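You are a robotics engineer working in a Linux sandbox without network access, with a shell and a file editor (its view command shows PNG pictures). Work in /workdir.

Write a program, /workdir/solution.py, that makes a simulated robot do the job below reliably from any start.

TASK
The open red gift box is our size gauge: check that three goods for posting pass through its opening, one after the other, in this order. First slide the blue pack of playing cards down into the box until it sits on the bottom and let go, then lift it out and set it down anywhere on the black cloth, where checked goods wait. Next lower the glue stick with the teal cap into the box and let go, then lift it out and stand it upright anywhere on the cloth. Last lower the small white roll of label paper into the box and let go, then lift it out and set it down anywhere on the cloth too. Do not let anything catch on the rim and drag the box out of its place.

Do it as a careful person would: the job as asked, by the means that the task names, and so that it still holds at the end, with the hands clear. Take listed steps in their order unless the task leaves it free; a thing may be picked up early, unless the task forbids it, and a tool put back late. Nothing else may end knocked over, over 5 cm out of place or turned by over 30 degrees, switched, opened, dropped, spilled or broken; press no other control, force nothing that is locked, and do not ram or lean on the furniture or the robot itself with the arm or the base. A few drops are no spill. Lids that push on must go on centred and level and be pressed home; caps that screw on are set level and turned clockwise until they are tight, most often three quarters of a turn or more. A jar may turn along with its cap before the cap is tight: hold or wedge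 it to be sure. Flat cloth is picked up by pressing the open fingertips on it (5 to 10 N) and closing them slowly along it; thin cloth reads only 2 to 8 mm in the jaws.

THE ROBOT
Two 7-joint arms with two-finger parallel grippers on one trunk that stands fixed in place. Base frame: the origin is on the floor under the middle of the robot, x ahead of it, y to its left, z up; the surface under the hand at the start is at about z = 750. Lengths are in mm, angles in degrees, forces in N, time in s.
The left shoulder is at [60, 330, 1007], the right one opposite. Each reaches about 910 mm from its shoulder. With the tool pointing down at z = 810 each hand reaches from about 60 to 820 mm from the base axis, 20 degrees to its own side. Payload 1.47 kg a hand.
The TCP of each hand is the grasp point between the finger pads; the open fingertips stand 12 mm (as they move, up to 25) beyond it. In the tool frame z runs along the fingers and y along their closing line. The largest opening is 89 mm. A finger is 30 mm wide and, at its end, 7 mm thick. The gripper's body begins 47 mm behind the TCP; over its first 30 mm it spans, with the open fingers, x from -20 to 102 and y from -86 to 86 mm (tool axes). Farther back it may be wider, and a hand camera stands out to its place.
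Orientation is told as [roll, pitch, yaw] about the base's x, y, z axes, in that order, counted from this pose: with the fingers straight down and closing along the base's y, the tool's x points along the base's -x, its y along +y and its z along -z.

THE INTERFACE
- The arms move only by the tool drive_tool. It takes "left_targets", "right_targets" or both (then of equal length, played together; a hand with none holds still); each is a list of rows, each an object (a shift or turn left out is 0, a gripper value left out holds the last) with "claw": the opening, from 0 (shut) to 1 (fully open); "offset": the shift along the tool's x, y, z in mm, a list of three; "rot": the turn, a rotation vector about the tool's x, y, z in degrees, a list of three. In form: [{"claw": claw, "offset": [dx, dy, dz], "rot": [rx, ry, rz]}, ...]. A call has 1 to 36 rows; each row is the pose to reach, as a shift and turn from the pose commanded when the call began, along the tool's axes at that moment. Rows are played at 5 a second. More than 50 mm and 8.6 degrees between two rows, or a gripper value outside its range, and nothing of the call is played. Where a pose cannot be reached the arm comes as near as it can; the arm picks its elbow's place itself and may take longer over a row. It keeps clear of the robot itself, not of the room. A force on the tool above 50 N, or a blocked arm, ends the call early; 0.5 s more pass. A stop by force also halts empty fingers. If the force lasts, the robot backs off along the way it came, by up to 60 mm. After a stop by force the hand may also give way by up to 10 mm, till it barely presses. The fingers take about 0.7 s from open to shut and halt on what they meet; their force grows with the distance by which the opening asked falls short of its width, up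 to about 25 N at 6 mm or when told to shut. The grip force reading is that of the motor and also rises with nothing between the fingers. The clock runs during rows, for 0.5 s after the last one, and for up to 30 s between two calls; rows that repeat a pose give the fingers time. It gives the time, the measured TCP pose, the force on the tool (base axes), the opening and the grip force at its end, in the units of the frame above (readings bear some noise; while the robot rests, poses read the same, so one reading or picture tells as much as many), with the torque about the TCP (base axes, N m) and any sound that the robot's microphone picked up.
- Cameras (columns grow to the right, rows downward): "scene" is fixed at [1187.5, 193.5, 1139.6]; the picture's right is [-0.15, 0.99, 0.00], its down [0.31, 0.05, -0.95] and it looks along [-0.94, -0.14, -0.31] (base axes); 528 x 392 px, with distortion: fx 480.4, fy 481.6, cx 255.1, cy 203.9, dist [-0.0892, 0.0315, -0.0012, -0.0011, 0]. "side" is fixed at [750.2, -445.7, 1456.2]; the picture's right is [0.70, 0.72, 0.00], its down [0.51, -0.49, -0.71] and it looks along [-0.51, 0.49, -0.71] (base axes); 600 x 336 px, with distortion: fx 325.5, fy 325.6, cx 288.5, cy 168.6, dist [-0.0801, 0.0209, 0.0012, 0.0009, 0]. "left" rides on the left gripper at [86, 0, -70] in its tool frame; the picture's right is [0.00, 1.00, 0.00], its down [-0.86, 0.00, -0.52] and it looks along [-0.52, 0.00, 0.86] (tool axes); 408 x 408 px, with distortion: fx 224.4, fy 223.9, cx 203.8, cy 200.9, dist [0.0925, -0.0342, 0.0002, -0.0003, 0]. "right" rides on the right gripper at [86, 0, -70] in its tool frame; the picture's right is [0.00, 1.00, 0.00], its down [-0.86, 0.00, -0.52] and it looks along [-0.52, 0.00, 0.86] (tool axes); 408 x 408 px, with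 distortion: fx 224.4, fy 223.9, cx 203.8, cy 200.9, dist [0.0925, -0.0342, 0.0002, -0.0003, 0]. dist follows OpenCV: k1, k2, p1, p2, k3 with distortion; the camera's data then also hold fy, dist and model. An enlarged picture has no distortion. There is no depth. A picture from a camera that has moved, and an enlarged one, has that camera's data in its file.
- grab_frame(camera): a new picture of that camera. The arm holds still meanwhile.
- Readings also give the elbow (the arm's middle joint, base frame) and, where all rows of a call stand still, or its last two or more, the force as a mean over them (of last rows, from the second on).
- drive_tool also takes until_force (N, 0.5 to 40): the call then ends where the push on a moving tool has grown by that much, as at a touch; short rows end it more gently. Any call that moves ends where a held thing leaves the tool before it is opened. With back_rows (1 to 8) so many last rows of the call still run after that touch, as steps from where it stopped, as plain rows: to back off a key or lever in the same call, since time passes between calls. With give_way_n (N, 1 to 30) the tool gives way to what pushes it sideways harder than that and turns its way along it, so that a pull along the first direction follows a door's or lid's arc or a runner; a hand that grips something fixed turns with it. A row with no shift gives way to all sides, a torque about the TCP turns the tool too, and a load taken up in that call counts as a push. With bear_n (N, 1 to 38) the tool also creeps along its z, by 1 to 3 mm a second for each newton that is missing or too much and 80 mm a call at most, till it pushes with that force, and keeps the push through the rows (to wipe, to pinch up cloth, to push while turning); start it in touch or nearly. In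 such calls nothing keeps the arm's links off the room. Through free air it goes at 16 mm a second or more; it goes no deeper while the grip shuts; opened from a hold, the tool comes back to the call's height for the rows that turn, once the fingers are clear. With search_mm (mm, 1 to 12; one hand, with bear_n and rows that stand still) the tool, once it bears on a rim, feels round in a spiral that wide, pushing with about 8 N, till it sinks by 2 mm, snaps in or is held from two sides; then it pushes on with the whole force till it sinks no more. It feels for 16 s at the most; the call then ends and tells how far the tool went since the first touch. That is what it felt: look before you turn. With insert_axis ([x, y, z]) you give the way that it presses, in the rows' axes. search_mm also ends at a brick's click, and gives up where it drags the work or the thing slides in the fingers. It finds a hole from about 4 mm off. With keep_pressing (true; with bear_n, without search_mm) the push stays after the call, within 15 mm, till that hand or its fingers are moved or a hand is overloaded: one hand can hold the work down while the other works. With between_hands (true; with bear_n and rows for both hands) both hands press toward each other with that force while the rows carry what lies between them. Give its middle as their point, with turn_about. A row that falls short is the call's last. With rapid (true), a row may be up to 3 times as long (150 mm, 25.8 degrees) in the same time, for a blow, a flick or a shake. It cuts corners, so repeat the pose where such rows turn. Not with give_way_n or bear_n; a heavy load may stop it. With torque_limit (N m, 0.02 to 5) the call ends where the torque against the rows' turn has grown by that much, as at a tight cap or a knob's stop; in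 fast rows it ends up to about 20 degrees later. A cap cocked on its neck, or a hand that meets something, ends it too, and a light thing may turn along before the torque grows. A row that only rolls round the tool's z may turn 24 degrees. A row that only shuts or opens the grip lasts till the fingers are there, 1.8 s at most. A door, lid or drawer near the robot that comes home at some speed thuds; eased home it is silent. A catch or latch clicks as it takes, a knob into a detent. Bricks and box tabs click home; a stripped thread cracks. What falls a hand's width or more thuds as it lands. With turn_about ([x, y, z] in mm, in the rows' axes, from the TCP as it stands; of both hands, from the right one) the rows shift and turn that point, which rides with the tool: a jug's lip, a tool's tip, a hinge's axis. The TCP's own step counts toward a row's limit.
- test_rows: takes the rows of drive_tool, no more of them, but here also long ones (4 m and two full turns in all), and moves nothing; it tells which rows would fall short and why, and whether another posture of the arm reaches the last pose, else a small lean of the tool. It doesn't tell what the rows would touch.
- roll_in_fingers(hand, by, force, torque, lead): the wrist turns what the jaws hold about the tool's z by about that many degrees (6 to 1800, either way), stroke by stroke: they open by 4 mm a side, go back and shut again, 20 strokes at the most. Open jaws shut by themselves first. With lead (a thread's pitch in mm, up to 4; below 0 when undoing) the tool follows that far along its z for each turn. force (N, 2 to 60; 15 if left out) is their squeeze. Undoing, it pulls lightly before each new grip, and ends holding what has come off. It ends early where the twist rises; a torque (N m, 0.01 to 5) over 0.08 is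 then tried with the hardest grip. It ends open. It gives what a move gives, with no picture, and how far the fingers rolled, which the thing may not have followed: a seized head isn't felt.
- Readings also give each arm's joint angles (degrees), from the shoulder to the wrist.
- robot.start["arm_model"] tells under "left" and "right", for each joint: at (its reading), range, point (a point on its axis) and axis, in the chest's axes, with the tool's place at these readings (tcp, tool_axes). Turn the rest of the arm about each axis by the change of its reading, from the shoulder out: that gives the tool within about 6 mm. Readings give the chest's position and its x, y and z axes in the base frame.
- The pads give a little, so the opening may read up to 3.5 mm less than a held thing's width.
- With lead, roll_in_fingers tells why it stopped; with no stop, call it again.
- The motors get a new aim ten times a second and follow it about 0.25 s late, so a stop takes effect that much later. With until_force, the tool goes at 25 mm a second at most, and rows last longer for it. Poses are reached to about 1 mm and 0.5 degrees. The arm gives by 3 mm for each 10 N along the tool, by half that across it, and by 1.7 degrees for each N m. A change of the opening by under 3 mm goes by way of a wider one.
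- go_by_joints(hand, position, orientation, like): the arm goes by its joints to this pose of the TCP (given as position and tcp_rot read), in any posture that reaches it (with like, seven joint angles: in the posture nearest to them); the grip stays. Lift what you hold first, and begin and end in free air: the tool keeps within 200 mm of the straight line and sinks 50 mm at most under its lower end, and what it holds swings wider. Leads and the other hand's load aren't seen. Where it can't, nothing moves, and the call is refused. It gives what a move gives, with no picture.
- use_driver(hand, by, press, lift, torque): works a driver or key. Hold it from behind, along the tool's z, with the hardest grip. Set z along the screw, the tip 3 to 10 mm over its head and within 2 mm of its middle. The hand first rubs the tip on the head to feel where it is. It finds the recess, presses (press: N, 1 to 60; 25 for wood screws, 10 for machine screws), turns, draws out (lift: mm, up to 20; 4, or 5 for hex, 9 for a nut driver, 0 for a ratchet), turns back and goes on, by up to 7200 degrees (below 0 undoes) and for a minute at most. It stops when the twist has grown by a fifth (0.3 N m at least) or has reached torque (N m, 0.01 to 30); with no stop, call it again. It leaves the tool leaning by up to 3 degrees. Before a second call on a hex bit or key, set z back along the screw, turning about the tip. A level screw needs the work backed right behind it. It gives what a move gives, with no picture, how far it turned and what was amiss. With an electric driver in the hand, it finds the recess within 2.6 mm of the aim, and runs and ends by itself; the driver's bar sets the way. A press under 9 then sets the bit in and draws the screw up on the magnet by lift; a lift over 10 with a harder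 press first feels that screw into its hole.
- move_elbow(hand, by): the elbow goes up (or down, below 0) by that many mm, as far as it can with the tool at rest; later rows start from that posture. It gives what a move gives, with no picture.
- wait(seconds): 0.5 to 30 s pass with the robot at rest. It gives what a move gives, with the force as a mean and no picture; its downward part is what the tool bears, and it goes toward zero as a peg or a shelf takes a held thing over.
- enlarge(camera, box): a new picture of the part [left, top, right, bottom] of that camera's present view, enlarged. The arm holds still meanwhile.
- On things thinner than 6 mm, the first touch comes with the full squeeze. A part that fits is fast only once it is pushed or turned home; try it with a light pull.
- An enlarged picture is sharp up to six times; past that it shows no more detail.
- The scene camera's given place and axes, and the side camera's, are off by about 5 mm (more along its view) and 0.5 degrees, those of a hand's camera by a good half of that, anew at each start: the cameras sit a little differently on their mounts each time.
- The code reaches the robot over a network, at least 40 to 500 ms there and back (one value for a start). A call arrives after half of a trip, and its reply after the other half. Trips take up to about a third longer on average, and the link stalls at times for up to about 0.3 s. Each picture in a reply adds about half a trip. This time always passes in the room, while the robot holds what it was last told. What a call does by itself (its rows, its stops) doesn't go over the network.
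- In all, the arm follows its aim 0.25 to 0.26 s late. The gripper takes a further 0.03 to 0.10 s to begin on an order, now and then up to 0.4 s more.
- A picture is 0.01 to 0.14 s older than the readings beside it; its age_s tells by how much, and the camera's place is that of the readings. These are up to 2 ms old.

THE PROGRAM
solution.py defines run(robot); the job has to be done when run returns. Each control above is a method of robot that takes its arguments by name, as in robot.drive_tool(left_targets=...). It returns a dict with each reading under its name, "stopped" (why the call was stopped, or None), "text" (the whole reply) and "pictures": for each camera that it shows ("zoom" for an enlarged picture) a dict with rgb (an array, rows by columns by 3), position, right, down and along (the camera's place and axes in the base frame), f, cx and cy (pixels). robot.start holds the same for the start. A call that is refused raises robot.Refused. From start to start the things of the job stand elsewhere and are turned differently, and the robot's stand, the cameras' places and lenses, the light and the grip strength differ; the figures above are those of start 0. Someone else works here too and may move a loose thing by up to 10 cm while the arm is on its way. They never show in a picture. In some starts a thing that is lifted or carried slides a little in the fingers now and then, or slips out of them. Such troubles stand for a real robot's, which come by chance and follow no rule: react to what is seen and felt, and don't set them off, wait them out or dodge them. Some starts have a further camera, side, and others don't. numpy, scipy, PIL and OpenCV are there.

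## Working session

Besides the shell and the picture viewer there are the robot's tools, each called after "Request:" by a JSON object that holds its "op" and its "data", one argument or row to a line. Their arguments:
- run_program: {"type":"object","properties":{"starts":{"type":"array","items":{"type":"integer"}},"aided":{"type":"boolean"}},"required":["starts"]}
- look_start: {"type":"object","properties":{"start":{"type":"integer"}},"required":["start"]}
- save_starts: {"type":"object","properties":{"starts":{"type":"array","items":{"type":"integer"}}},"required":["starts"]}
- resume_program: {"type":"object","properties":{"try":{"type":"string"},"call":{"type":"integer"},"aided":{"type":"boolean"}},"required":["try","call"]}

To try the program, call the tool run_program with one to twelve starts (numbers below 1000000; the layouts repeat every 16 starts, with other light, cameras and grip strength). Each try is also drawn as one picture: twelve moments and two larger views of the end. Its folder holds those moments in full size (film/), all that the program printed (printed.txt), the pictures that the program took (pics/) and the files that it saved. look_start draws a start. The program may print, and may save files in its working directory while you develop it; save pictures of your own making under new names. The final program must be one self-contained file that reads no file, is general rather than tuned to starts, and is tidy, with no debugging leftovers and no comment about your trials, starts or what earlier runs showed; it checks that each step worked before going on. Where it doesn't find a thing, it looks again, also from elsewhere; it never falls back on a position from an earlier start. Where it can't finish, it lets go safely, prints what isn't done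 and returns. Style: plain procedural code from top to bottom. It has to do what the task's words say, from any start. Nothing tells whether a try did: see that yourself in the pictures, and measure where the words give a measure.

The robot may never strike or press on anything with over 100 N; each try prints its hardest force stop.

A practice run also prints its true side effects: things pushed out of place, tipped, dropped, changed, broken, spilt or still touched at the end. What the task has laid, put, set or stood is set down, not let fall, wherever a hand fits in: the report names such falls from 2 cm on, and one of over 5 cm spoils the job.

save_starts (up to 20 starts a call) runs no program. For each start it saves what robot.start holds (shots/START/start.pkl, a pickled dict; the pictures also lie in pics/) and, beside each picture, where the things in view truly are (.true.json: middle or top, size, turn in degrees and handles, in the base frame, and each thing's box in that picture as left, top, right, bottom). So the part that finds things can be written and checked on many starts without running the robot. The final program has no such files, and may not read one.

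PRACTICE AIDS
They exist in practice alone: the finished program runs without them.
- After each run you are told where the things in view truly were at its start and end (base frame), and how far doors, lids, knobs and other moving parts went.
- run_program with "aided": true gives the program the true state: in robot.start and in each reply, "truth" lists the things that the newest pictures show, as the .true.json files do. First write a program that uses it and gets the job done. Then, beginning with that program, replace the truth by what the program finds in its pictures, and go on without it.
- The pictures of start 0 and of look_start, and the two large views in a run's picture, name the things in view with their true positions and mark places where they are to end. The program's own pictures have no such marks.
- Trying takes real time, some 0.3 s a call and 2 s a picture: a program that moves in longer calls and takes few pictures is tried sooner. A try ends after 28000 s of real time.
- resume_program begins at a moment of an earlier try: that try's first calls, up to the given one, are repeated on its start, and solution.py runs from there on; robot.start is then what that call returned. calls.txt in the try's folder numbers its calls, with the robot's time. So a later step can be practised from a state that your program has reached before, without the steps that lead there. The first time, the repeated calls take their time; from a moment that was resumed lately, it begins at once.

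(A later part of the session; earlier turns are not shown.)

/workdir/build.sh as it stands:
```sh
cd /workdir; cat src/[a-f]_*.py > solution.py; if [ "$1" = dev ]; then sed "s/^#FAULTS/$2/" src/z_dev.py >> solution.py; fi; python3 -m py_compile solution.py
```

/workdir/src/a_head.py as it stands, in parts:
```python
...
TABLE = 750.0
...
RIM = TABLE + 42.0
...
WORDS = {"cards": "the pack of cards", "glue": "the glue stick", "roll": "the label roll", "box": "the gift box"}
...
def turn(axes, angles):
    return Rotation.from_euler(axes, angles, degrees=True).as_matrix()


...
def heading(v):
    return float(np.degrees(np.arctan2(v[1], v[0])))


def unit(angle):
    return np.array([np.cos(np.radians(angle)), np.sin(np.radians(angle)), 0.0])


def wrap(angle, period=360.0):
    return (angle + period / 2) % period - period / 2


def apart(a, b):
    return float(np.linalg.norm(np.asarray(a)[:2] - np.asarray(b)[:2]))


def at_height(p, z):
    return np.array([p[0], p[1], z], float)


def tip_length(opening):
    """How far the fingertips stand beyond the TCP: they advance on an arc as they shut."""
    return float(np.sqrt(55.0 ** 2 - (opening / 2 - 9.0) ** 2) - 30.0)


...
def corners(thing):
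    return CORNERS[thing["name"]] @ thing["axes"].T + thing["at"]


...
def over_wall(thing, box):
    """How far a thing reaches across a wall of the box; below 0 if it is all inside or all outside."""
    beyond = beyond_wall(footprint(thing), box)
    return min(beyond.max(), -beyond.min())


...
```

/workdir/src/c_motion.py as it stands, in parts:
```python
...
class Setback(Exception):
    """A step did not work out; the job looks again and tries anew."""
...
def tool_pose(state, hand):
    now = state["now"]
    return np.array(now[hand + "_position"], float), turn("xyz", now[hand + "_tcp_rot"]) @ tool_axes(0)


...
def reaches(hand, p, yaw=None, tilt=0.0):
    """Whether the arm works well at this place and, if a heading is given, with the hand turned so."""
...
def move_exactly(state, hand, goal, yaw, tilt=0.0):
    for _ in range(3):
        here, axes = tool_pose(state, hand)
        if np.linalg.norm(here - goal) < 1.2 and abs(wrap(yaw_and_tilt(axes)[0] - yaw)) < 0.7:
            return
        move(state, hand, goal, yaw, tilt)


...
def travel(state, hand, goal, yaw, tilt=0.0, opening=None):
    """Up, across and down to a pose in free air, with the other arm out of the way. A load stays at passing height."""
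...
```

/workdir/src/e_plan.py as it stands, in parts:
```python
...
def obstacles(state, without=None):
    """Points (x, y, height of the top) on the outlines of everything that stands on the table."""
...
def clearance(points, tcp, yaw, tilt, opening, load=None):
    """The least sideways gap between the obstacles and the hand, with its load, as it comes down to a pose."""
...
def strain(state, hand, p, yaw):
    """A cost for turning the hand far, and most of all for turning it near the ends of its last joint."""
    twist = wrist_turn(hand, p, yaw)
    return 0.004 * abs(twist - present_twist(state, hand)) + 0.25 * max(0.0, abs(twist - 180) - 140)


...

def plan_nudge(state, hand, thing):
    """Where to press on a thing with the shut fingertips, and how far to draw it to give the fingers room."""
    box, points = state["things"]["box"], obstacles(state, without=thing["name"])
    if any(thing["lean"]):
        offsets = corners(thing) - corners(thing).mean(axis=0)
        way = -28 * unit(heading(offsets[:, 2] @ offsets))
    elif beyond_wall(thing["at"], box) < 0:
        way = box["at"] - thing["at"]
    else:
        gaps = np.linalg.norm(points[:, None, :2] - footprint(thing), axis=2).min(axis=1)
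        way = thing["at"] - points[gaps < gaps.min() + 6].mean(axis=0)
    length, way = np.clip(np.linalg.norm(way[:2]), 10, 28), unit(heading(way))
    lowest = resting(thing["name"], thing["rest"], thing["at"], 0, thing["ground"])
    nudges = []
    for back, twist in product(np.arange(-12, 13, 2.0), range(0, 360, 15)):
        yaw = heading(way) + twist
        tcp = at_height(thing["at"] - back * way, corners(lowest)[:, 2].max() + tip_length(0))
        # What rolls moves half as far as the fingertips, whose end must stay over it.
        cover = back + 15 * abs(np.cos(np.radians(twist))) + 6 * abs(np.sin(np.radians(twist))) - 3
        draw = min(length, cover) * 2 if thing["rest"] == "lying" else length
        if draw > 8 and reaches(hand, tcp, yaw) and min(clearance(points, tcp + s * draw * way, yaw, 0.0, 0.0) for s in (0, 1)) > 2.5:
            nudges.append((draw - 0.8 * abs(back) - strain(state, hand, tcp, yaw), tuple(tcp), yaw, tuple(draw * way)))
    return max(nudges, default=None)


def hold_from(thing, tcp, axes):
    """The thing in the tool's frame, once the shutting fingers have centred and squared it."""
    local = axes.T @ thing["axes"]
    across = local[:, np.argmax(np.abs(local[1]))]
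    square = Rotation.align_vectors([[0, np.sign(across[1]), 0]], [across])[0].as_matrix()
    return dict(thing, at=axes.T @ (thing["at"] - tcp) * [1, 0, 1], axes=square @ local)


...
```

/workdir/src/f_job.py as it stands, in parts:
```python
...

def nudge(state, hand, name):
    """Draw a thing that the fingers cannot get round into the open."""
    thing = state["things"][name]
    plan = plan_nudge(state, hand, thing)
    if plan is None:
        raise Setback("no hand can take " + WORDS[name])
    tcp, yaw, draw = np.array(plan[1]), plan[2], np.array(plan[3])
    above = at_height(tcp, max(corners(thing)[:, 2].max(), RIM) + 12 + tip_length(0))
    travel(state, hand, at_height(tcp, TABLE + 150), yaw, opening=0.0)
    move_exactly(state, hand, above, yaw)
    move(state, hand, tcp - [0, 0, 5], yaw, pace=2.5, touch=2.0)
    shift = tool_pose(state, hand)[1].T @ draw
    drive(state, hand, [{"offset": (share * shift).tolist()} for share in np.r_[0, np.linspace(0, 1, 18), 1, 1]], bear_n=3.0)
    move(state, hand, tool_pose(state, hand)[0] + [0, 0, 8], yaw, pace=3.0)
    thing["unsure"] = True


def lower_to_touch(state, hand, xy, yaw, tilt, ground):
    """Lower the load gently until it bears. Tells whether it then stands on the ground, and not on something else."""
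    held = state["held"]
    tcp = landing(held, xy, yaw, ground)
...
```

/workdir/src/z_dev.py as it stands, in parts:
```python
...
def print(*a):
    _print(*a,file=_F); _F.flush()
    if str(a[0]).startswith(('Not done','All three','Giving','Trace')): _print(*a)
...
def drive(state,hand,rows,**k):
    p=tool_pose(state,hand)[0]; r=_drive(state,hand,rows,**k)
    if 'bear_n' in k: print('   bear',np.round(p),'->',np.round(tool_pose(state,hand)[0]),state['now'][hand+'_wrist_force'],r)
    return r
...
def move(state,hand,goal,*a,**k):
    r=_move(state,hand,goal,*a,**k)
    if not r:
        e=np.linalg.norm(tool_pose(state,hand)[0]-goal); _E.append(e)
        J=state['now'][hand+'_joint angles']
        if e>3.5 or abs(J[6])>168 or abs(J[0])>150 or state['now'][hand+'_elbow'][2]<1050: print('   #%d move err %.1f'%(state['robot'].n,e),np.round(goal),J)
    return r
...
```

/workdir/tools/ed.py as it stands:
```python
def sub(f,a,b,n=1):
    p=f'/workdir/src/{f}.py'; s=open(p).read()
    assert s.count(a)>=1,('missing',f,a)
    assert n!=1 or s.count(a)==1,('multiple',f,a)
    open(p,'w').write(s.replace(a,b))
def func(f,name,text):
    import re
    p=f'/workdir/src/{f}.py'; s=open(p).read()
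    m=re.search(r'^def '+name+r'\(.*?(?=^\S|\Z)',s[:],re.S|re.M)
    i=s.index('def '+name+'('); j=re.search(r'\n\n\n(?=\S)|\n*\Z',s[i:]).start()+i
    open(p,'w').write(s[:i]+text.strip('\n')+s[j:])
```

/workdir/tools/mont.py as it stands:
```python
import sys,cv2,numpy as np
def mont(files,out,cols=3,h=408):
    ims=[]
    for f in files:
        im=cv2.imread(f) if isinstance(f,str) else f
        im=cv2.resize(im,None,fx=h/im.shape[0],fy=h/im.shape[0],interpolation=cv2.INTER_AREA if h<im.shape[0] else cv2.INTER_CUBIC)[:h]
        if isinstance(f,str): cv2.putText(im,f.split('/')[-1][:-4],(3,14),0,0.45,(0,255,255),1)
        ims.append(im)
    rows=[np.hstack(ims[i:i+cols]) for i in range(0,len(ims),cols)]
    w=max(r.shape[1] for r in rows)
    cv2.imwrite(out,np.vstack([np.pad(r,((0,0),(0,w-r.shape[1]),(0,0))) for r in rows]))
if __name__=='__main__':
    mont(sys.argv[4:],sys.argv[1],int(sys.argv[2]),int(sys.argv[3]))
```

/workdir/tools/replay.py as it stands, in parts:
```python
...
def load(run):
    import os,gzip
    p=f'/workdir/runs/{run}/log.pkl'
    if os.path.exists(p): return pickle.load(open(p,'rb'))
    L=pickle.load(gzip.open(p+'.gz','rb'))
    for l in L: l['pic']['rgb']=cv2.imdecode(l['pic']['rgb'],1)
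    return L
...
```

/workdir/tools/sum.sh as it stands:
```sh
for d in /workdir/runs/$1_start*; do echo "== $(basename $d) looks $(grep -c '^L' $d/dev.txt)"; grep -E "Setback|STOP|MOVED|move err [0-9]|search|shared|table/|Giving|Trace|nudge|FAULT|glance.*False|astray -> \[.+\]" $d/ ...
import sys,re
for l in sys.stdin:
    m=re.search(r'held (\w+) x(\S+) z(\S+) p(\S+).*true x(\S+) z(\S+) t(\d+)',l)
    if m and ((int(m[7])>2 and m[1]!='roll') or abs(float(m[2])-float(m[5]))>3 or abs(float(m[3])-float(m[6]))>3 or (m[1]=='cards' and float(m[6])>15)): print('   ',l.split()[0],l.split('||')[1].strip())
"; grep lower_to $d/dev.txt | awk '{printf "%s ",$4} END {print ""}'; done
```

```bash
cd /workdir; for s in 21 133 11; do echo == $s; grep -nE "Setback|STOP|MOVED|Giving|Trace|nudge|FAULT|False|study|bear|go_by|move err" runs/021_start$s/dev.txt | grep -vE "slipped out|nudge" | cut -c1-150 | head -24; done; python3 - <<'E'
import sys; sys.path.insert(0,'tools')
from replay import *
for r in ('021_start21','021_start133','021_start11'):
  L=load(r); last=None; n=0
  for i,l in enumerate(L):
    t=l['truth']
    if 'cards' in t and 'box' in t and not l['state']['held'] and apart(t['cards']['centre'],t['box']['centre'])<90:
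        b=t['box']; rel=turn('z',-b['yaw'])@(np.array(t['cards']['centre'])-b['centre']); k=(np.round(rel).tolist(),wrap(t['cards']['yaw']-b['yaw'],180),t['cards']['tilt'])
        if last is None or np.linalg.norm(rel-last)>2: print(r,i,k,b['centre']); last=rel
E
```

```text
== 21
15:   FAULT drop cards [ 22. -21.   0.]
25:L17 #46 110s l [401, 175, 915] w89 study cards flat [0. 0.] -> flat [-0. 25.] 754.0 fill 0.95 (array([ 0.,  0., -0.]), 24)
26:   bear [404. 183. 824.] -> [410. 210. 802.] [0.2, 0.2, -0.3] None
31:L22 #62 151s l [407, 190, 914] w89 study cards flat [0. 0.] -> flat [0. 0.] 754.0 fill 0.94 (array([-1., -1.,  0.]), 0)
32:   bear [405. 183. 797.] -> [387. 192. 797.] [1.1, -0.1, 2.6] None
35:   MOVED cards [405.0, 185.0, 763.0] -> [387.0, 193.0, 763.0] -12.0 0
57:   FAULT drop cards [ 19. -27.  -0.]
63:L39 #130 295s l [400, 170, 916] w89 study cards flat [0. 0.] -> flat [ -0. -25.] 754.0 fill 0.93 (array([-0., -1.,  0.]), 26)
64:   bear [405. 179. 825.] -> [410. 206. 811.] [-1.2, 1.6, 5.5] None
69:L44 #147 339s l [406, 183, 915] w89 study cards flat [0. 0.] -> flat [ -0. -25.] 754.0 fill 0.96 (array([-1., -0.,  0.]), 26)
70:   bear [404. 179. 825.] -> [411. 206. 812.] [-1.4, 0.9, 4.6] None
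75:L49 #163 381s l [406, 183, 915] w89 study cards flat [0. 0.] -> flat [  0. -24.] 754.0 fill 0.97 (array([-0., -1., -0.]), 25)
76:   bear [405. 178. 825.] -> [411. 206. 812.] [-0.6, 0.1, 2.2] None
81:L54 #179 422s l [402, 171, 916] w89 study cards flat [0. 0.] -> flat [-0. 24.] 754.0 fill 0.93 (array([-1., -1., -0.]), 25)
82:   bear [405. 179. 824.] -> [411. 206. 811.] [-1.8, 0.0, 5.5] None
87:L59 #195 464s l [406, 184, 915] w89 study cards flat [0. 0.] -> flat [ -0. -25.] 754.0 fill 0.96 (array([-1., -1., -0.]), 25)
88:   bear [405. 178. 825.] -> [411. 207. 811.] [-0.2, 0.1, 2.1] None
93:L64 #211 506s l [402, 171, 915] w89 study cards flat [0. 0.] -> flat [ 0. 24.] 754.0 fill 0.94 (array([-1., -1., -0.]), 25)
94:   bear [406. 178. 825.] -> [412. 206. 811.] [-1.7, 1.7, 5.0] None
99:L69 #227 547s l [407, 183, 915] w89 study cards flat [0. 0.] -> flat [ -0. -24.] 754.0 fill 0.96 (array([ 0., -1., -0.]), 25)
100:   bear [406. 179. 824.] -> [413. 206. 811.] [-1.5, -0.7, 4.2] None
105:L74 #243 589s l [408, 184, 915] w89 study cards flat [0. 0.] -> flat [ 0. 27.] 754.0 fill 0.94 (array([-1., -1.,  2.]), 25)
106:   bear [406. 180. 824.] -> [412. 208. 811.] [-1.0, 0.9, 5.0] None
111:L79 #259 631s l [403, 172, 915] w89 study cards flat [0. 0.] -> flat [ -0. -24.] 754.0 fill 0.94 (array([-1., -1., -1.]), 25)
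== 133
25:   FAULT drop cards [-22.  21.   0.]
31:L22 #54 98s l [362, 204, 914] w89 study cards flat [0. 0.] -> flat [ 0. 25.] 754.0 fill 0.97 (array([-1.,  0.,  0.]), 25)
32:   bear [365. 207. 824.] -> [360. 179. 811.] [0.2, -0.9, 2.7] None
37:L27 #70 132s l [362, 204, 915] w89 study cards flat [0. 0.] -> flat [-0. 25.] 754.0 fill 0.97 (array([-1.,  0.,  0.]), 25)
38:   bear [366. 207. 824.] -> [360. 180. 810.] [-1.0, 0.1, 4.2] None
43:L32 #86 167s l [368, 215, 915] w89 study cards flat [0. 0.] -> flat [-0. 27.] 754.0 fill 0.97 (array([-2., -0.,  2.]), 25)
44:   bear [364. 207. 823.] -> [359. 179. 810.] [-1.5, 0.4, 4.7] None
49:L37 #102 202s l [367, 215, 915] w89 study cards flat [0. 0.] -> flat [ 0. 26.] 754.0 fill 0.96 (array([-1., -0.,  1.]), 25)
50:   bear [364. 206. 823.] -> [359. 178. 810.] [-2.3, 0.5, 4.6] None
55:L42 #118 237s l [367, 215, 916] w89 study cards flat [0. 0.] -> flat [-0. 26.] 754.0 fill 0.97 (array([-1., -1.,  1.]), 25)
56:   bear [365. 207. 823.] -> [360. 179. 810.] [0.7, -0.2, 2.5] None
61:L47 #134 272s l [363, 204, 915] w89 study cards flat [0. 0.] -> flat [-0. 26.] 754.0 fill 0.96 (array([-1., -1.,  1.]), 25)
62:   bear [365. 206. 823.] -> [359. 179. 810.] [0.2, -0.3, 3.8] None
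67:L52 #150 307s l [367, 215, 915] w89 study cards flat [0. 0.] -> flat [-0. 26.] 754.0 fill 0.97 (array([-1., -1.,  1.]), 24)
68:   bear [366. 207. 823.] -> [359. 179. 806.] [0.2, -0.6, -0.4] None
73:L57 #166 342s l [367, 211, 915] w89 study cards flat [0. 0.] -> flat [0. 0.] 754.0 fill 0.91 (array([-1., -0.,  0.]), 0)
74:   bear [365. 205. 797.] -> [385. 195. 797.] [-2.1, 1.6, 3.6] None
77:   MOVED cards [366.0, 205.0, 763.0] -> [385.0, 196.0, 763.0] -12.0 0
98:   FAULT drop cards [ 19. -26.  -0.]
104:L74 #234 454s l [404, 168, 914] w89 study cards flat [  0. -26.] -> flat [ -0. -31.] 754.0 fill 0.97 (array([-0.,  0.,  2.]), 28)
105:   bear [408. 174. 827.] -> [414. 202. 812.] [-0.9, 1.0, 2.9] None
110:L79 #250 489s l [404, 169, 914] w89 study cards flat [ -0. -26.] -> flat [ 0. 30.] 754.0 fill 0.97 (array([-0.,  1.,  1.]), 27)
111:   bear [408. 175. 826.] -> [414. 203. 812.] [-0.3, 0.7, 2.4] None
116:L84 #267 526s l [410, 181, 915] w89 study cards flat [ -0. -25.] -> flat [-0. 30.] 754.0 fill 0.96 (array([-1.,  1.,  1.]), 27)
== 11
18:   FAULT drop cards [-14. -27.   0.]
24:L16 #46 87s r [453, 129, 914] w89 study cards flat [0. 0.] -> flat [0. 0.] 792.0 fill 0.90 (array([ 0., -1.,  0.]), 0)
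44:   FAULT drop cards [-20. -26.  -0.]
54:L34 #116 221s l [441, 129, 916] w89 study cards flat [-0. 25.] -> flat [-0. 30.] 754.0 fill 0.85 (array([ 1., -0.,  1.]), 28)
55:   bear [446. 135. 825.] -> [474. 138. 810.] [0.3, -0.4, 2.5] None
60:L39 #133 260s l [448, 140, 915] w89 study cards flat [-0. 25.] -> flat [  0. -29.] 754.0 fill 0.90 (array([ 1., -0.,  1.]), 28)
61:   bear [446. 135. 825.] -> [474. 137. 810.] [0.2, 0.0, 2.6] None
66:L44 #149 298s l [447, 142, 916] w89 study cards flat [-0. 24.] -> flat [-0. 30.] 754.0 fill 0.88 (array([0., 0., 1.]), 28)
67:   bear [447. 135. 824.] -> [475. 137. 810.] [-0.3, 0.0, 1.9] None
72:L49 #165 335s l [440, 130, 915] w89 study cards flat [-0. 24.] -> flat [ -0. -29.] 754.0 fill 0.84 (array([0., 0., 1.]), 28)
73:   bear [446. 135. 824.] -> [474. 137. 809.] [0.3, -0.8, 2.8] None
78:L54 #181 373s l [447, 140, 916] w89 study cards flat [-0. 22.] -> flat [ 0. 29.] 754.0 fill 0.88 (array([1., 0., 1.]), 28)
79:   bear [447. 136. 824.] -> [475. 138. 809.] [1.0, 0.1, 1.9] None
84:L59 #199 414s l [446, 141, 916] w89 study cards flat [-0. 24.] -> flat [-0. 29.] 754.0 fill 0.89 (array([0., 1., 1.]), 28)
85:   bear [445. 136. 824.] -> [474. 137. 810.] [0.9, 0.6, 3.4] None
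90:L64 #215 451s l [444, 141, 914] w89 study cards flat [  0. -23.] -> flat [ -0. -29.] 754.0 fill 0.88 (array([-0.,  1.,  1.]), 28)
91:   bear [444. 136. 825.] -> [473. 137. 810.] [-0.1, 0.3, 2.7] None
96:L69 #232 490s l [445, 142, 916] w89 study cards flat [ 0. 23.] -> flat [ -0. -28.] 754.0 fill 0.89 (array([1., 0., 0.]), 27)
97:   bear [445. 135. 824.] -> [473. 137. 809.] [-0.8, 0.1, 3.0] None
102:L74 #248 528s l [439, 131, 916] w89 study cards flat [-0. 23.] -> flat [ 0. 29.] 754.0 fill 0.86 (array([1., 0., 1.]), 27)
103:   bear [444. 136. 824.] -> [473. 137. 809.] [0.6, -0.2, 2.1] None
108:L79 #264 565s l [440, 130, 914] w88 study cards flat [ 0. 24.] -> flat [-1. 28.] 754.0 fill 0.84 (array([-0., -0.,  2.]), 27)
109:   bear [446. 136. 823.] -> [474. 137. 808.] [0.3, -0.3, 4.2] None
114:L84 #280 603s l [438, 132, 915] w88 study cards flat [ 0. 23.] -> flat [-0. 29.] 754.0 fill 0.85 (array([0., 0., 2.]), 27)
021_start21 10 ([-19.0, 7.0, 11.0], 0.0, 24) [387.0, 194.0, 771.0]
021_start21 18 ([-19.0, 5.0, -8.0], 0.0, 0) [387.0, 194.0, 771.0]
021_start21 23 ([-0.0, 1.0, -8.0], 0.0, 0) [387.0, 194.0, 771.0]
021_start21 35 ([-20.0, 11.0, 11.0], 0.0, 26) [387.0, 194.0, 771.0]
021_start21 50 ([-21.0, 9.0, 11.0], 0.0, 25) [387.0, 193.0, 771.0]
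021_start21 100 ([-21.0, 7.0, 11.0], 0.0, 25) [389.0, 192.0, 771.0]
021_start21 110 ([-21.0, 5.0, -8.0], 0.0, 0) [389.0, 192.0, 771.0]
021_start21 115 ([-1.0, 1.0, -8.0], 0.0, 0) [389.0, 192.0, 771.0]
021_start21 127 ([25.0, -13.0, 12.0], 0.0, 26) [389.0, 192.0, 771.0]
021_start21 147 ([24.0, -11.0, 12.0], 0.0, 26) [389.0, 192.0, 771.0]
021_start21 177 ([23.0, -9.0, 11.0], 0.0, 25) [389.0, 195.0, 771.0]
021_start21 207 ([23.0, -7.0, 11.0], 0.0, 25) [389.0, 196.0, 771.0]
021_start133 18 ([23.0, -8.0, 11.0], 0.0, 25) [387.0, 194.0, 771.0]
021_start133 53 ([23.0, -5.0, -8.0], 0.0, 0) [387.0, 195.0, 771.0]
021_start133 58 ([3.0, -0.0, -8.0], 0.0, 0) [388.0, 195.0, 771.0]
021_start133 70 ([-24.0, 16.0, 13.0], 0.0, 28) [388.0, 195.0, 771.0]
021_start133 85 ([-24.0, 14.0, 12.0], 0.0, 27) [388.0, 194.0, 771.0]
021_start133 115 ([-25.0, 12.0, 12.0], 0.0, 26) [388.0, 193.0, 771.0]
021_start133 150 ([-25.0, 10.0, 11.0], 0.0, 25) [389.0, 192.0, 771.0]
021_start11 12 ([28.0, -15.0, 30.0], -5.0, 0) [462.0, 162.0, 771.0]
021_start11 19 ([-0.0, -1.0, -8.0], 0.0, 0) [462.0, 162.0, 771.0]
021_start11 27 ([26.0, -18.0, 13.0], 0.0, 28) [462.0, 162.0, 771.0]
021_start11 55 ([26.0, -16.0, 13.0], 0.0, 28) [459.0, 162.0, 771.0]
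```

```bash
cd /workdir; python3 - <<'E'
import sys; sys.path.insert(0,'tools')
from ed import *
sub('e_plan','''    if any(thing["lean"]):
        offsets = corners(thing) - corners(thing).mean(axis=0)
        way = -28 * unit(heading(offsets[:, 2] @ offsets))
    elif beyond_wall''','''    if beyond_wall''')
sub('e_plan','def plan_nudge(','def plan_draw(')
sub('e_plan','def hold_from(','''def plan_push(state, hand, thing):
    """Where the shut fingers come down behind a leaning thing, and how far they push it downhill, off the rim."""
    points, offsets = obstacles(state, without=thing["name"]), corners(thing) - corners(thing).mean(axis=0)
    way = -unit(heading(offsets[:, 2] @ offsets))
    tips = max(RIM + 3, corners(thing)[:, 2].max() - 18)
    tcp = at_height(corners(thing).mean(axis=0) + way * ((offsets @ way).min() - 15), tips + tip_length(0))
    push = way * np.clip(over_wall(thing, state["things"]["box"]) + 20, 22, 45)
    pushes = [(-strain(state, hand, tcp, yaw), tuple(tcp), yaw, tuple(push)) for yaw in heading(way) + np.array([-90, 90])
              if reaches(hand, tcp, yaw) and clearance(points, tcp, yaw, 0.0, 0.0) > 2.5]
    return max(pushes, default=None)


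def hold_from(''')
func('f_job','nudge','''
def nudge(state, hand, name):
    """Bring a thing that the fingers cannot get round into the open: push it off the rim, or draw it along."""
    thing = state["things"][name]
    leans = any(thing["lean"])
    plan = plan_push(state, hand, thing) if leans else plan_draw(state, hand, thing)
    if plan is None:
        return
    tcp, yaw, way = np.array(plan[1]), plan[2], np.array(plan[3])
    travel(state, hand, at_height(tcp, TABLE + 150), yaw, opening=0.0)
    move_exactly(state, hand, at_height(tcp, max(corners(thing)[:, 2].max(), RIM) + 12 + tip_length(0)), yaw)
    if not leans:
        move(state, hand, tcp - [0, 0, 5], yaw, pace=2.5, touch=2.0)
        shift = tool_pose(state, hand)[1].T @ way
        rows = [{"offset": (share * shift).tolist()} for share in np.r_[0, np.linspace(0, 1, 18), 1, 1]]
        drive(state, hand, rows, bear_n=3.0)
    elif not move(state, hand, tcp, yaw, pace=2.5, touch=2.0):
        move(state, hand, tcp + way, yaw, pace=2.0, touch=4.0)
    move(state, hand, tool_pose(state, hand)[0] + [0, 0, 8], yaw, pace=3.0)
''')
sub('f_job','''        nudge(state, hand, name)
        return False
''','''        things[name]["unsure"] = True
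        nudge(state, hand, name)
        raise Setback("the fingers had no room round " + WORDS[name])
''')
E
cat > tools/rel.py <<'E'
import sys; sys.path.insert(0,'/workdir/tools')
from replay import *
name=sys.argv[1]
for r in sys.argv[2:]:
  L=load(r); last=None; o=[]
  for i,l in enumerate(L):
    t=l['truth']
    if name in t and 'box' in t and not l['state']['held'] and apart(t[name]['centre'],t['box']['centre'])<100:
        b=t['box']; rel=turn('z',-b['yaw'])@(np.array(t[name]['centre'])-b['centre'])
        if last is None or np.linalg.norm(rel-last)>2: o.append('L%d(%d,%d,%d y%d t%d)'%(i,*rel,wrap(t[name]['yaw']-b['yaw'],180),t[name]['tilt'])); last=rel
  B=[l['truth']['box']['centre'] for l in L if 'box' in l['truth']]
  print(r,'box moved %.0f:'%apart(B[0],B[-1]),' '.join(o))
E
sh build.sh dev "FAULTS=['cards']*5; FAULT_AT=[(-22,-24),(-14,27),(6,42),(-24,44),(0,-50)]; FAULT_YAW=12; SEED=3"
```

```text
(no output)
```

Request:
{"op": "run_program", "data": {
  "starts": [21,11,114],
  "aided": true
}}

```text
start 21: the program ran to its end; ended at 806 s after 376 calls; force stops 0; side effects: none; picture: runs/022_start21/film.png
truly, at the start (base frame, mm): pack of cards middle [246.0, 16.0, 759.0], turned -77.0 degrees; gift box top [387.0, 194.0, 754.0], turned 168.0 degrees; work cloth middle [617.0, -89.0, 751.0]; glue stick middle [322.0, -80.0, 798.0], turned -70.0 degrees; gift box middle [387.0, 194.0, 771.0], turned 168.0 degrees; thermal label roll middle [297.0, 313.0, 766.0], turned 48.0 degrees; checked sticker pack middle [656.0, 240.0, 777.0], turned -135.0 degrees; pen case lid middle [711.0, 4.0, 772.0], turned to -0.0 degrees (shut 0.0, open 115.0); pond sticker pack middle [661.0, 270.0, 769.0], turned -135.0 degrees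; rosebud sticker pack middle [665.0, 253.0, 777.0], turned -135.0 degrees; lilac sticker pack middle [661.0, 268.0, 769.0], turned -135.0 degrees; tulip sticker pack middle [666.0, 258.0, 776.0], turned -135.0 degrees; night sticker pack middle [664.0, 265.0, 771.0], turned -135.0 degrees; posy sticker pack middle [668.0, 246.0, 778.0], turned -135.0 degrees; star sticker book middle [665.0, 239.0, 775.0], turned -135.0 degrees; pen case middle [711.0, 4.0, 757.0], turned -90.0 degrees
truly, at the end (base frame, mm): pack of cards middle [575.0, 25.0, 761.0], turned 14.0 degrees; gift box top [387.0, 194.0, 754.0], turned 168.0 degrees; work cloth middle [617.0, -89.0, 751.0]; glue stick middle [322.0, -80.0, 798.0], turned -70.0 degrees; gift box middle [387.0, 194.0, 771.0], turned 168.0 degrees; thermal label roll middle [297.0, 313.0, 766.0], turned 48.0 degrees; pen case lid middle [711.0, 4.0, 772.0], turned to -0.0 degrees (shut 0.0, open 115.0); pen case middle [711.0, 4.0, 757.0], turned -90.0 degrees; eraser middle [789.0, 20.0, 756.0], turned -72.0 degrees; mini glue bottle middle [778.0, 67.0, 761.0], turned -156.0 degrees; memo flag pack middle [741.0, 126.0, 751.0], turned -161.0 degrees; rosy sticker pack middle [688.0, 189.0, 789.0], turned -135.0 degrees; memo block middle [775.0, 91.0, 752.0], turned -164.0 degrees; landscape sticker pack middle [692.0, 196.0, 788.0], turned -135.0 degrees; mini memo pad middle [812.0, 22.0, 755.0], turned -72.0 degrees; pebble sticker pack middle [677.0, 203.0, 783.0], turned -135.0 degrees
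truly, parts that move: pen case lid turns from 0 (shut) to 115 (open) degrees: -0 at the start, -0 to -0 on the way, -0 at the end

start 11: the program ran to its end; ended at 716 s after 385 calls; force stops 0; side effects: none; picture: runs/022_start11/film.png
truly, at the start (base frame, mm): pack of cards middle [322.0, -67.0, 759.0], turned -159.0 degrees; gift box top [462.0, 162.0, 754.0], turned -85.0 degrees; work cloth middle [667.0, -139.0, 751.0]; glue stick middle [289.0, -391.0, 798.0], turned 40.0 degrees; gift box middle [462.0, 162.0, 771.0], turned -85.0 degrees; thermal label roll middle [488.0, 445.0, 766.0], turned 8.0 degrees; checked sticker pack middle [706.0, 190.0, 777.0], turned -135.0 degrees; rosebud sticker pack middle [715.0, 203.0, 777.0], turned -135.0 degrees; tulip sticker pack middle [716.0, 208.0, 776.0], turned -135.0 degrees; pond sticker pack middle [711.0, 220.0, 769.0], turned -135.0 degrees; lilac sticker pack middle [711.0, 218.0, 769.0], turned -135.0 degrees; night sticker pack middle [714.0, 215.0, 771.0], turned -135.0 degrees; posy sticker pack middle [718.0, 196.0, 778.0], turned -135.0 degrees; star sticker book middle [714.0, 189.0, 775.0], turned -135.0 degrees; sprig sticker pack middle [720.0, 203.0, 776.0], turned -135.0 degrees; bunny sticker pack middle [733.0, 184.0, 784.0], turned -135.0 degrees
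truly, at the end (base frame, mm): pack of cards middle [626.0, -21.0, 761.0], turned -167.0 degrees; gift box top [461.0, 161.0, 754.0], turned -85.0 degrees; work cloth middle [667.0, -139.0, 751.0]; glue stick middle [289.0, -391.0, 798.0], turned 40.0 degrees; gift box middle [461.0, 161.0, 771.0], turned -85.0 degrees; thermal label roll middle [488.0, 445.0, 766.0], turned 8.0 degrees; rosy sticker pack middle [738.0, 139.0, 789.0], turned -135.0 degrees; pebble sticker pack middle [727.0, 153.0, 783.0], turned -135.0 degrees; landscape sticker pack middle [742.0, 146.0, 788.0], turned -135.0 degrees; pen case lid middle [761.0, -46.0, 772.0], turned to -0.0 degrees (shut 0.0, open 115.0); bunny sticker book middle [754.0, 149.0, 779.0], turned -135.0 degrees; bear sticker book middle [739.0, 164.0, 777.0], turned -135.0 degrees; checked sticker pack middle [706.0, 190.0, 777.0], turned -135.0 degrees; toadstool sticker book middle [726.0, 177.0, 776.0], turned -135.0 degrees; pen case middle [761.0, -46.0, 757.0], turned -90.0 degrees; star sticker book middle [714.0, 189.0, 775.0], turned -135.0 degrees
truly, parts that move: pen case lid turns from 0 (shut) to 115 (open) degrees: -0 at the start, -0 to -0 on the way, -0 at the end; resin lamp switch slides from 0 (shut) to 12 (open) mm: 0 at the start, 0 to 0 on the way, 0 at the end; resin lamp drawer slides from 0 (shut) to 105 (open) mm: 0 at the start, 0 to 0 on the way, 0 at the end

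start 114: the program ran to its end; ended at 850 s after 457 calls; force stops 0; side effects: none; picture: runs/022_start114/film.png
truly, at the start (base frame, mm): pack of cards middle [406.0, -133.0, 759.0], turned 105.0 degrees; gift box top [449.0, 61.0, 754.0], turned -166.0 degrees; work cloth middle [717.0, -139.0, 751.0]; glue stick middle [459.0, -382.0, 798.0], turned -48.0 degrees; gift box middle [449.0, 61.0, 771.0], turned -166.0 degrees; thermal label roll middle [541.0, 271.0, 766.0], turned -33.0 degrees; checked sticker pack middle [756.0, 190.0, 777.0], turned -135.0 degrees; pen case lid middle [811.0, -46.0, 772.0], turned to -0.0 degrees (shut 0.0, open 115.0); star sticker book middle [764.0, 189.0, 775.0], turned -135.0 degrees; rosebud sticker pack middle [765.0, 203.0, 777.0], turned -135.0 degrees; posy sticker pack middle [768.0, 196.0, 778.0], turned -135.0 degrees; tulip sticker pack middle [766.0, 208.0, 776.0], turned -135.0 degrees; sponge middle [885.0, -500.0, 766.0]; lilac sticker pack middle [761.0, 218.0, 769.0], turned -135.0 degrees; night sticker pack middle [764.0, 215.0, 771.0], turned -135.0 degrees; pond sticker pack middle [761.0, 221.0, 769.0], turned -135.0 degrees
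truly, at the end (base frame, mm): pack of cards middle [660.0, -246.0, 761.0], turned 143.0 degrees; gift box top [449.0, 61.0, 754.0], turned -166.0 degrees; work cloth middle [717.0, -139.0, 751.0]; glue stick middle [459.0, -382.0, 798.0], turned -48.0 degrees; gift box middle [449.0, 61.0, 771.0], turned -166.0 degrees; thermal label roll middle [541.0, 271.0, 766.0], turned -33.0 degrees; pen case lid middle [811.0, -46.0, 772.0], turned to -0.0 degrees (shut 0.0, open 115.0); pen case middle [811.0, -46.0, 757.0], turned -90.0 degrees; eraser middle [889.0, -29.0, 756.0], turned -72.0 degrees; mini memo pad middle [912.0, -28.0, 755.0], turned -72.0 degrees; open-fronted desk box middle [968.0, -87.0, 782.0], turned -91.0 degrees; mini glue bottle middle [878.0, 17.0, 761.0], turned -156.0 degrees; memo block middle [875.0, 41.0, 752.0], turned -164.0 degrees; memo flag pack middle [841.0, 76.0, 751.0], turned -161.0 degrees; wide cloud washi tape middle [962.0, 12.0, 829.0], turned -72.0 degrees; wide moss washi tape middle [940.0, 48.0, 809.0], turned -95.0 degrees
truly, parts that move: pen case lid turns from 0 (shut) to 115 (open) degrees: -0 at the start, -0 to -0 on the way, -0 at the end; resin lamp drawer slides from 0 (shut) to 105 (open) mm: 0 at the start, 0 to 0 on the way, 0 at the end
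```

```bash
cd /workdir; R=$(ls -d runs/022*|xargs -n1 basename); python3 tools/rel.py cards $R; for r in $R; do echo == $r; grep -nE "Setback|STOP|Giving|Trace|FAULT|False|study|go_by|move err" runs/$r/dev.txt | grep -vE "slipped out|no room round" | sed -E 's/#.*w[0-9]+ //; s/array//' | cut -c1-110 | head -34; done
```

```text
022_start11 box moved 1: L12(-23,20,29 y-11 t0) L19(0,0,-7 y-1 t0) L27(-16,3,-7 y6 t0) L35(0,0,-7 y5 t0) L39(0,1,-7 y0 t0) L47(32,-3,10 y0 t38) L52(26,-3,-7 y0 t0) L57(-1,-1,-7 y2 t0) L61(0,0,-7 y-1 t0) L69(42,26,29 y2 t0) L76(0,0,-7 y-1 t0) L84(-20,0,-7 y6 t0) L89(0,0,-7 y6 t0)
022_start114 box moved 0: L10(18,-10,12 y1 t26) L18(19,-4,-8 y0 t0) L23(0,0,-8 y0 t0) L35(-28,-10,11 y0 t26) L40(-29,-5,-8 y0 t0) L45(-3,0,-8 y-5 t0) L49(1,0,-8 y0 t0) L57(-34,4,11 y0 t38) L62(-27,4,-8 y0 t0) L67(-1,1,-8 y-2 t0) L71(1,1,-8 y0 t0) L79(-45,-23,30 y7 t0) L86(0,2,-8 y1 t0) L97(-39,0,12 y0 t42) L102(-27,0,-8 y0 t0) L107(0,0,-8 y0 t0)
022_start21 box moved 0: L10(18,-12,12 y5 t26) L18(17,-5,-7 y-1 t0) L23(0,0,-7 y0 t0) L35(28,14,29 y6 t0) L42(0,0,-7 y0 t0) L50(-25,0,-7 y-1 t0) L55(-1,0,-7 y-1 t0) L59(0,0,-7 y0 t0) L67(-45,-23,29 y7 t0) L74(0,1,-7 y0 t0) L82(-37,0,11 y0 t41) L87(-27,0,-7 y0 t0) L92(-1,0,-7 y0 t0) L96(1,0,-7 y0 t0)
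== 022_start11
18:   FAULT drop cards [20. 26. -0.]
24:L16 study cards flat [0. 0.] -> flat [0. 0.] 792.0 fill 0.93 (([ 0., -0.,  0.]), 0)
43:   FAULT drop cards [-16.  26.   0.]
53:L34 study cards flat [0. 0.] -> flat [0. 0.] 754.0 fill 0.89 (([-0.,  2.,  0.]), 0)
79:   FAULT drop cards [ -2. -42.   0.]
85:L51 study cards flat [0. 0.] -> flat [42. -0.] 754.0 fill 0.97 (([1., 0., 1.]), 38)
92:L56 study cards flat [0. 0.] -> flat [0. 0.] 754.0 fill 0.90 (([1., 0., 0.]), 0)
119:   FAULT drop cards [ 28. -42.   0.]
125:L73 study cards flat [0. 0.] -> flat [0. 0.] 792.0 fill 0.90 (([-0.,  1.,  0.]), 0)
143:   FAULT drop cards [-4. 50.  0.]
149:L88 study cards flat [0. 0.] -> flat [0. 0.] 754.0 fill 0.87 (([0., 1., 0.]), 0)
171:move err rms 1.3 max 3.3
== 022_start114
3:   #4 go_by_joints right [-44.9, -31.7, -1.2, 134.0, -0.5, 77.7, 0.6]
17:   FAULT drop cards [-29.  15.  -0.]
22:   #34 move err 4.1 [ 280. -560. 1040.] [-29.3, -33.5, -13.2, 134.0, -7.5, 78.6, -90.2]
28:L17 study cards flat [ 0. 23.] -> flat [-0. 26.] 754.0 fill 0.88 (([-2., -1., -0.]), 26)
35:L22 study cards flat [0. 0.] -> flat [0. 0.] 754.0 fill 0.90 (([-1.,  0.,  0.]), 0)
62:   FAULT drop cards [23. 20.  0.]
68:L39 study cards flat [0. 0.] -> flat [-0. 24.] 754.0 fill 0.93 (([-1.,  0., -1.]), 26)
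75:L44 study cards flat [0. 0.] -> flat [0. 0.] 754.0 fill 0.87 (([-0.,  0.,  0.]), 0)
102:   FAULT drop cards [42.  5.  0.]
108:L61 study cards flat [0. 0.] -> flat [41. -0.] 754.0 fill 0.92 (([-1., -0.,  1.]), 38)
115:L66 study cards flat [0. 0.] -> flat [0. 0.] 754.0 fill 0.87 (([-0.,  0.,  0.]), 0)
143:   FAULT drop cards [37. 34.  0.]
149:L83 study cards flat [0. 0.] -> flat [0. 0.] 792.0 fill 0.92 (([-0., -0.,  0.]), 0)
167:   #357 STOP 662.2 stopped in row 7 (right hand): the held thing left the tool; the commanded pose is now 
176:   FAULT drop cards [48. 12.  0.]
182:L101 study cards flat [46.  1.] -> flat [45. -0.] 754.0 fill 0.93 (([-1., -0.,  1.]), 42)
189:L106 study cards flat [0. 0.] -> flat [0. 0.] 754.0 fill 0.93 (([0., 0., 0.]), 0)
214:move err rms 1.3 max 4.1
== 022_start21
16:   FAULT drop cards [-19.  26.  -0.]
26:L17 study cards flat [ 0. 23.] -> flat [ -0. -24.] 754.0 fill 0.93 (([-1.,  0., -3.]), 26)
33:L22 study cards flat [0. 0.] -> flat [0. 0.] 754.0 fill 0.91 (([-1., -0.,  0.]), 0)
59:   FAULT drop cards [-29.  -8.   0.]
65:L39 study cards flat [0. 0.] -> flat [0. 0.] 792.0 fill 0.91 (([-1., -1.,  0.]), 0)
84:   FAULT drop cards [ 40. -15.   0.]
90:L54 study cards flat [0. 0.] -> flat [0. 0.] 754.0 fill 0.90 (([-0., -1.,  0.]), 0)
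115:   FAULT drop cards [48. 14.  0.]
121:L71 study cards flat [0. 0.] -> flat [0. 0.] 792.0 fill 0.91 (([-1., -0.,  0.]), 0)
140:   FAULT drop cards [ 49. -11.   0.]
146:L86 study cards flat [0. 0.] -> flat [44.  0.] 754.0 fill 0.88 (([-1., -0.,  1.]), 41)
153:L91 study cards flat [0. 0.] -> flat [0. 0.] 754.0 fill 0.90 (([-1., -1.,  0.]), 0)
175:move err rms 0.8 max 2.6
```

```bash
cd /workdir; sh build.sh dev; sed -i 's/Setback|STOP|MOVED|move err \[0-9\]|search|/Setback|STOP|MOVED|go_by|study|move err [0-9]|/' tools/sum.sh
```

```text
(no output)
```

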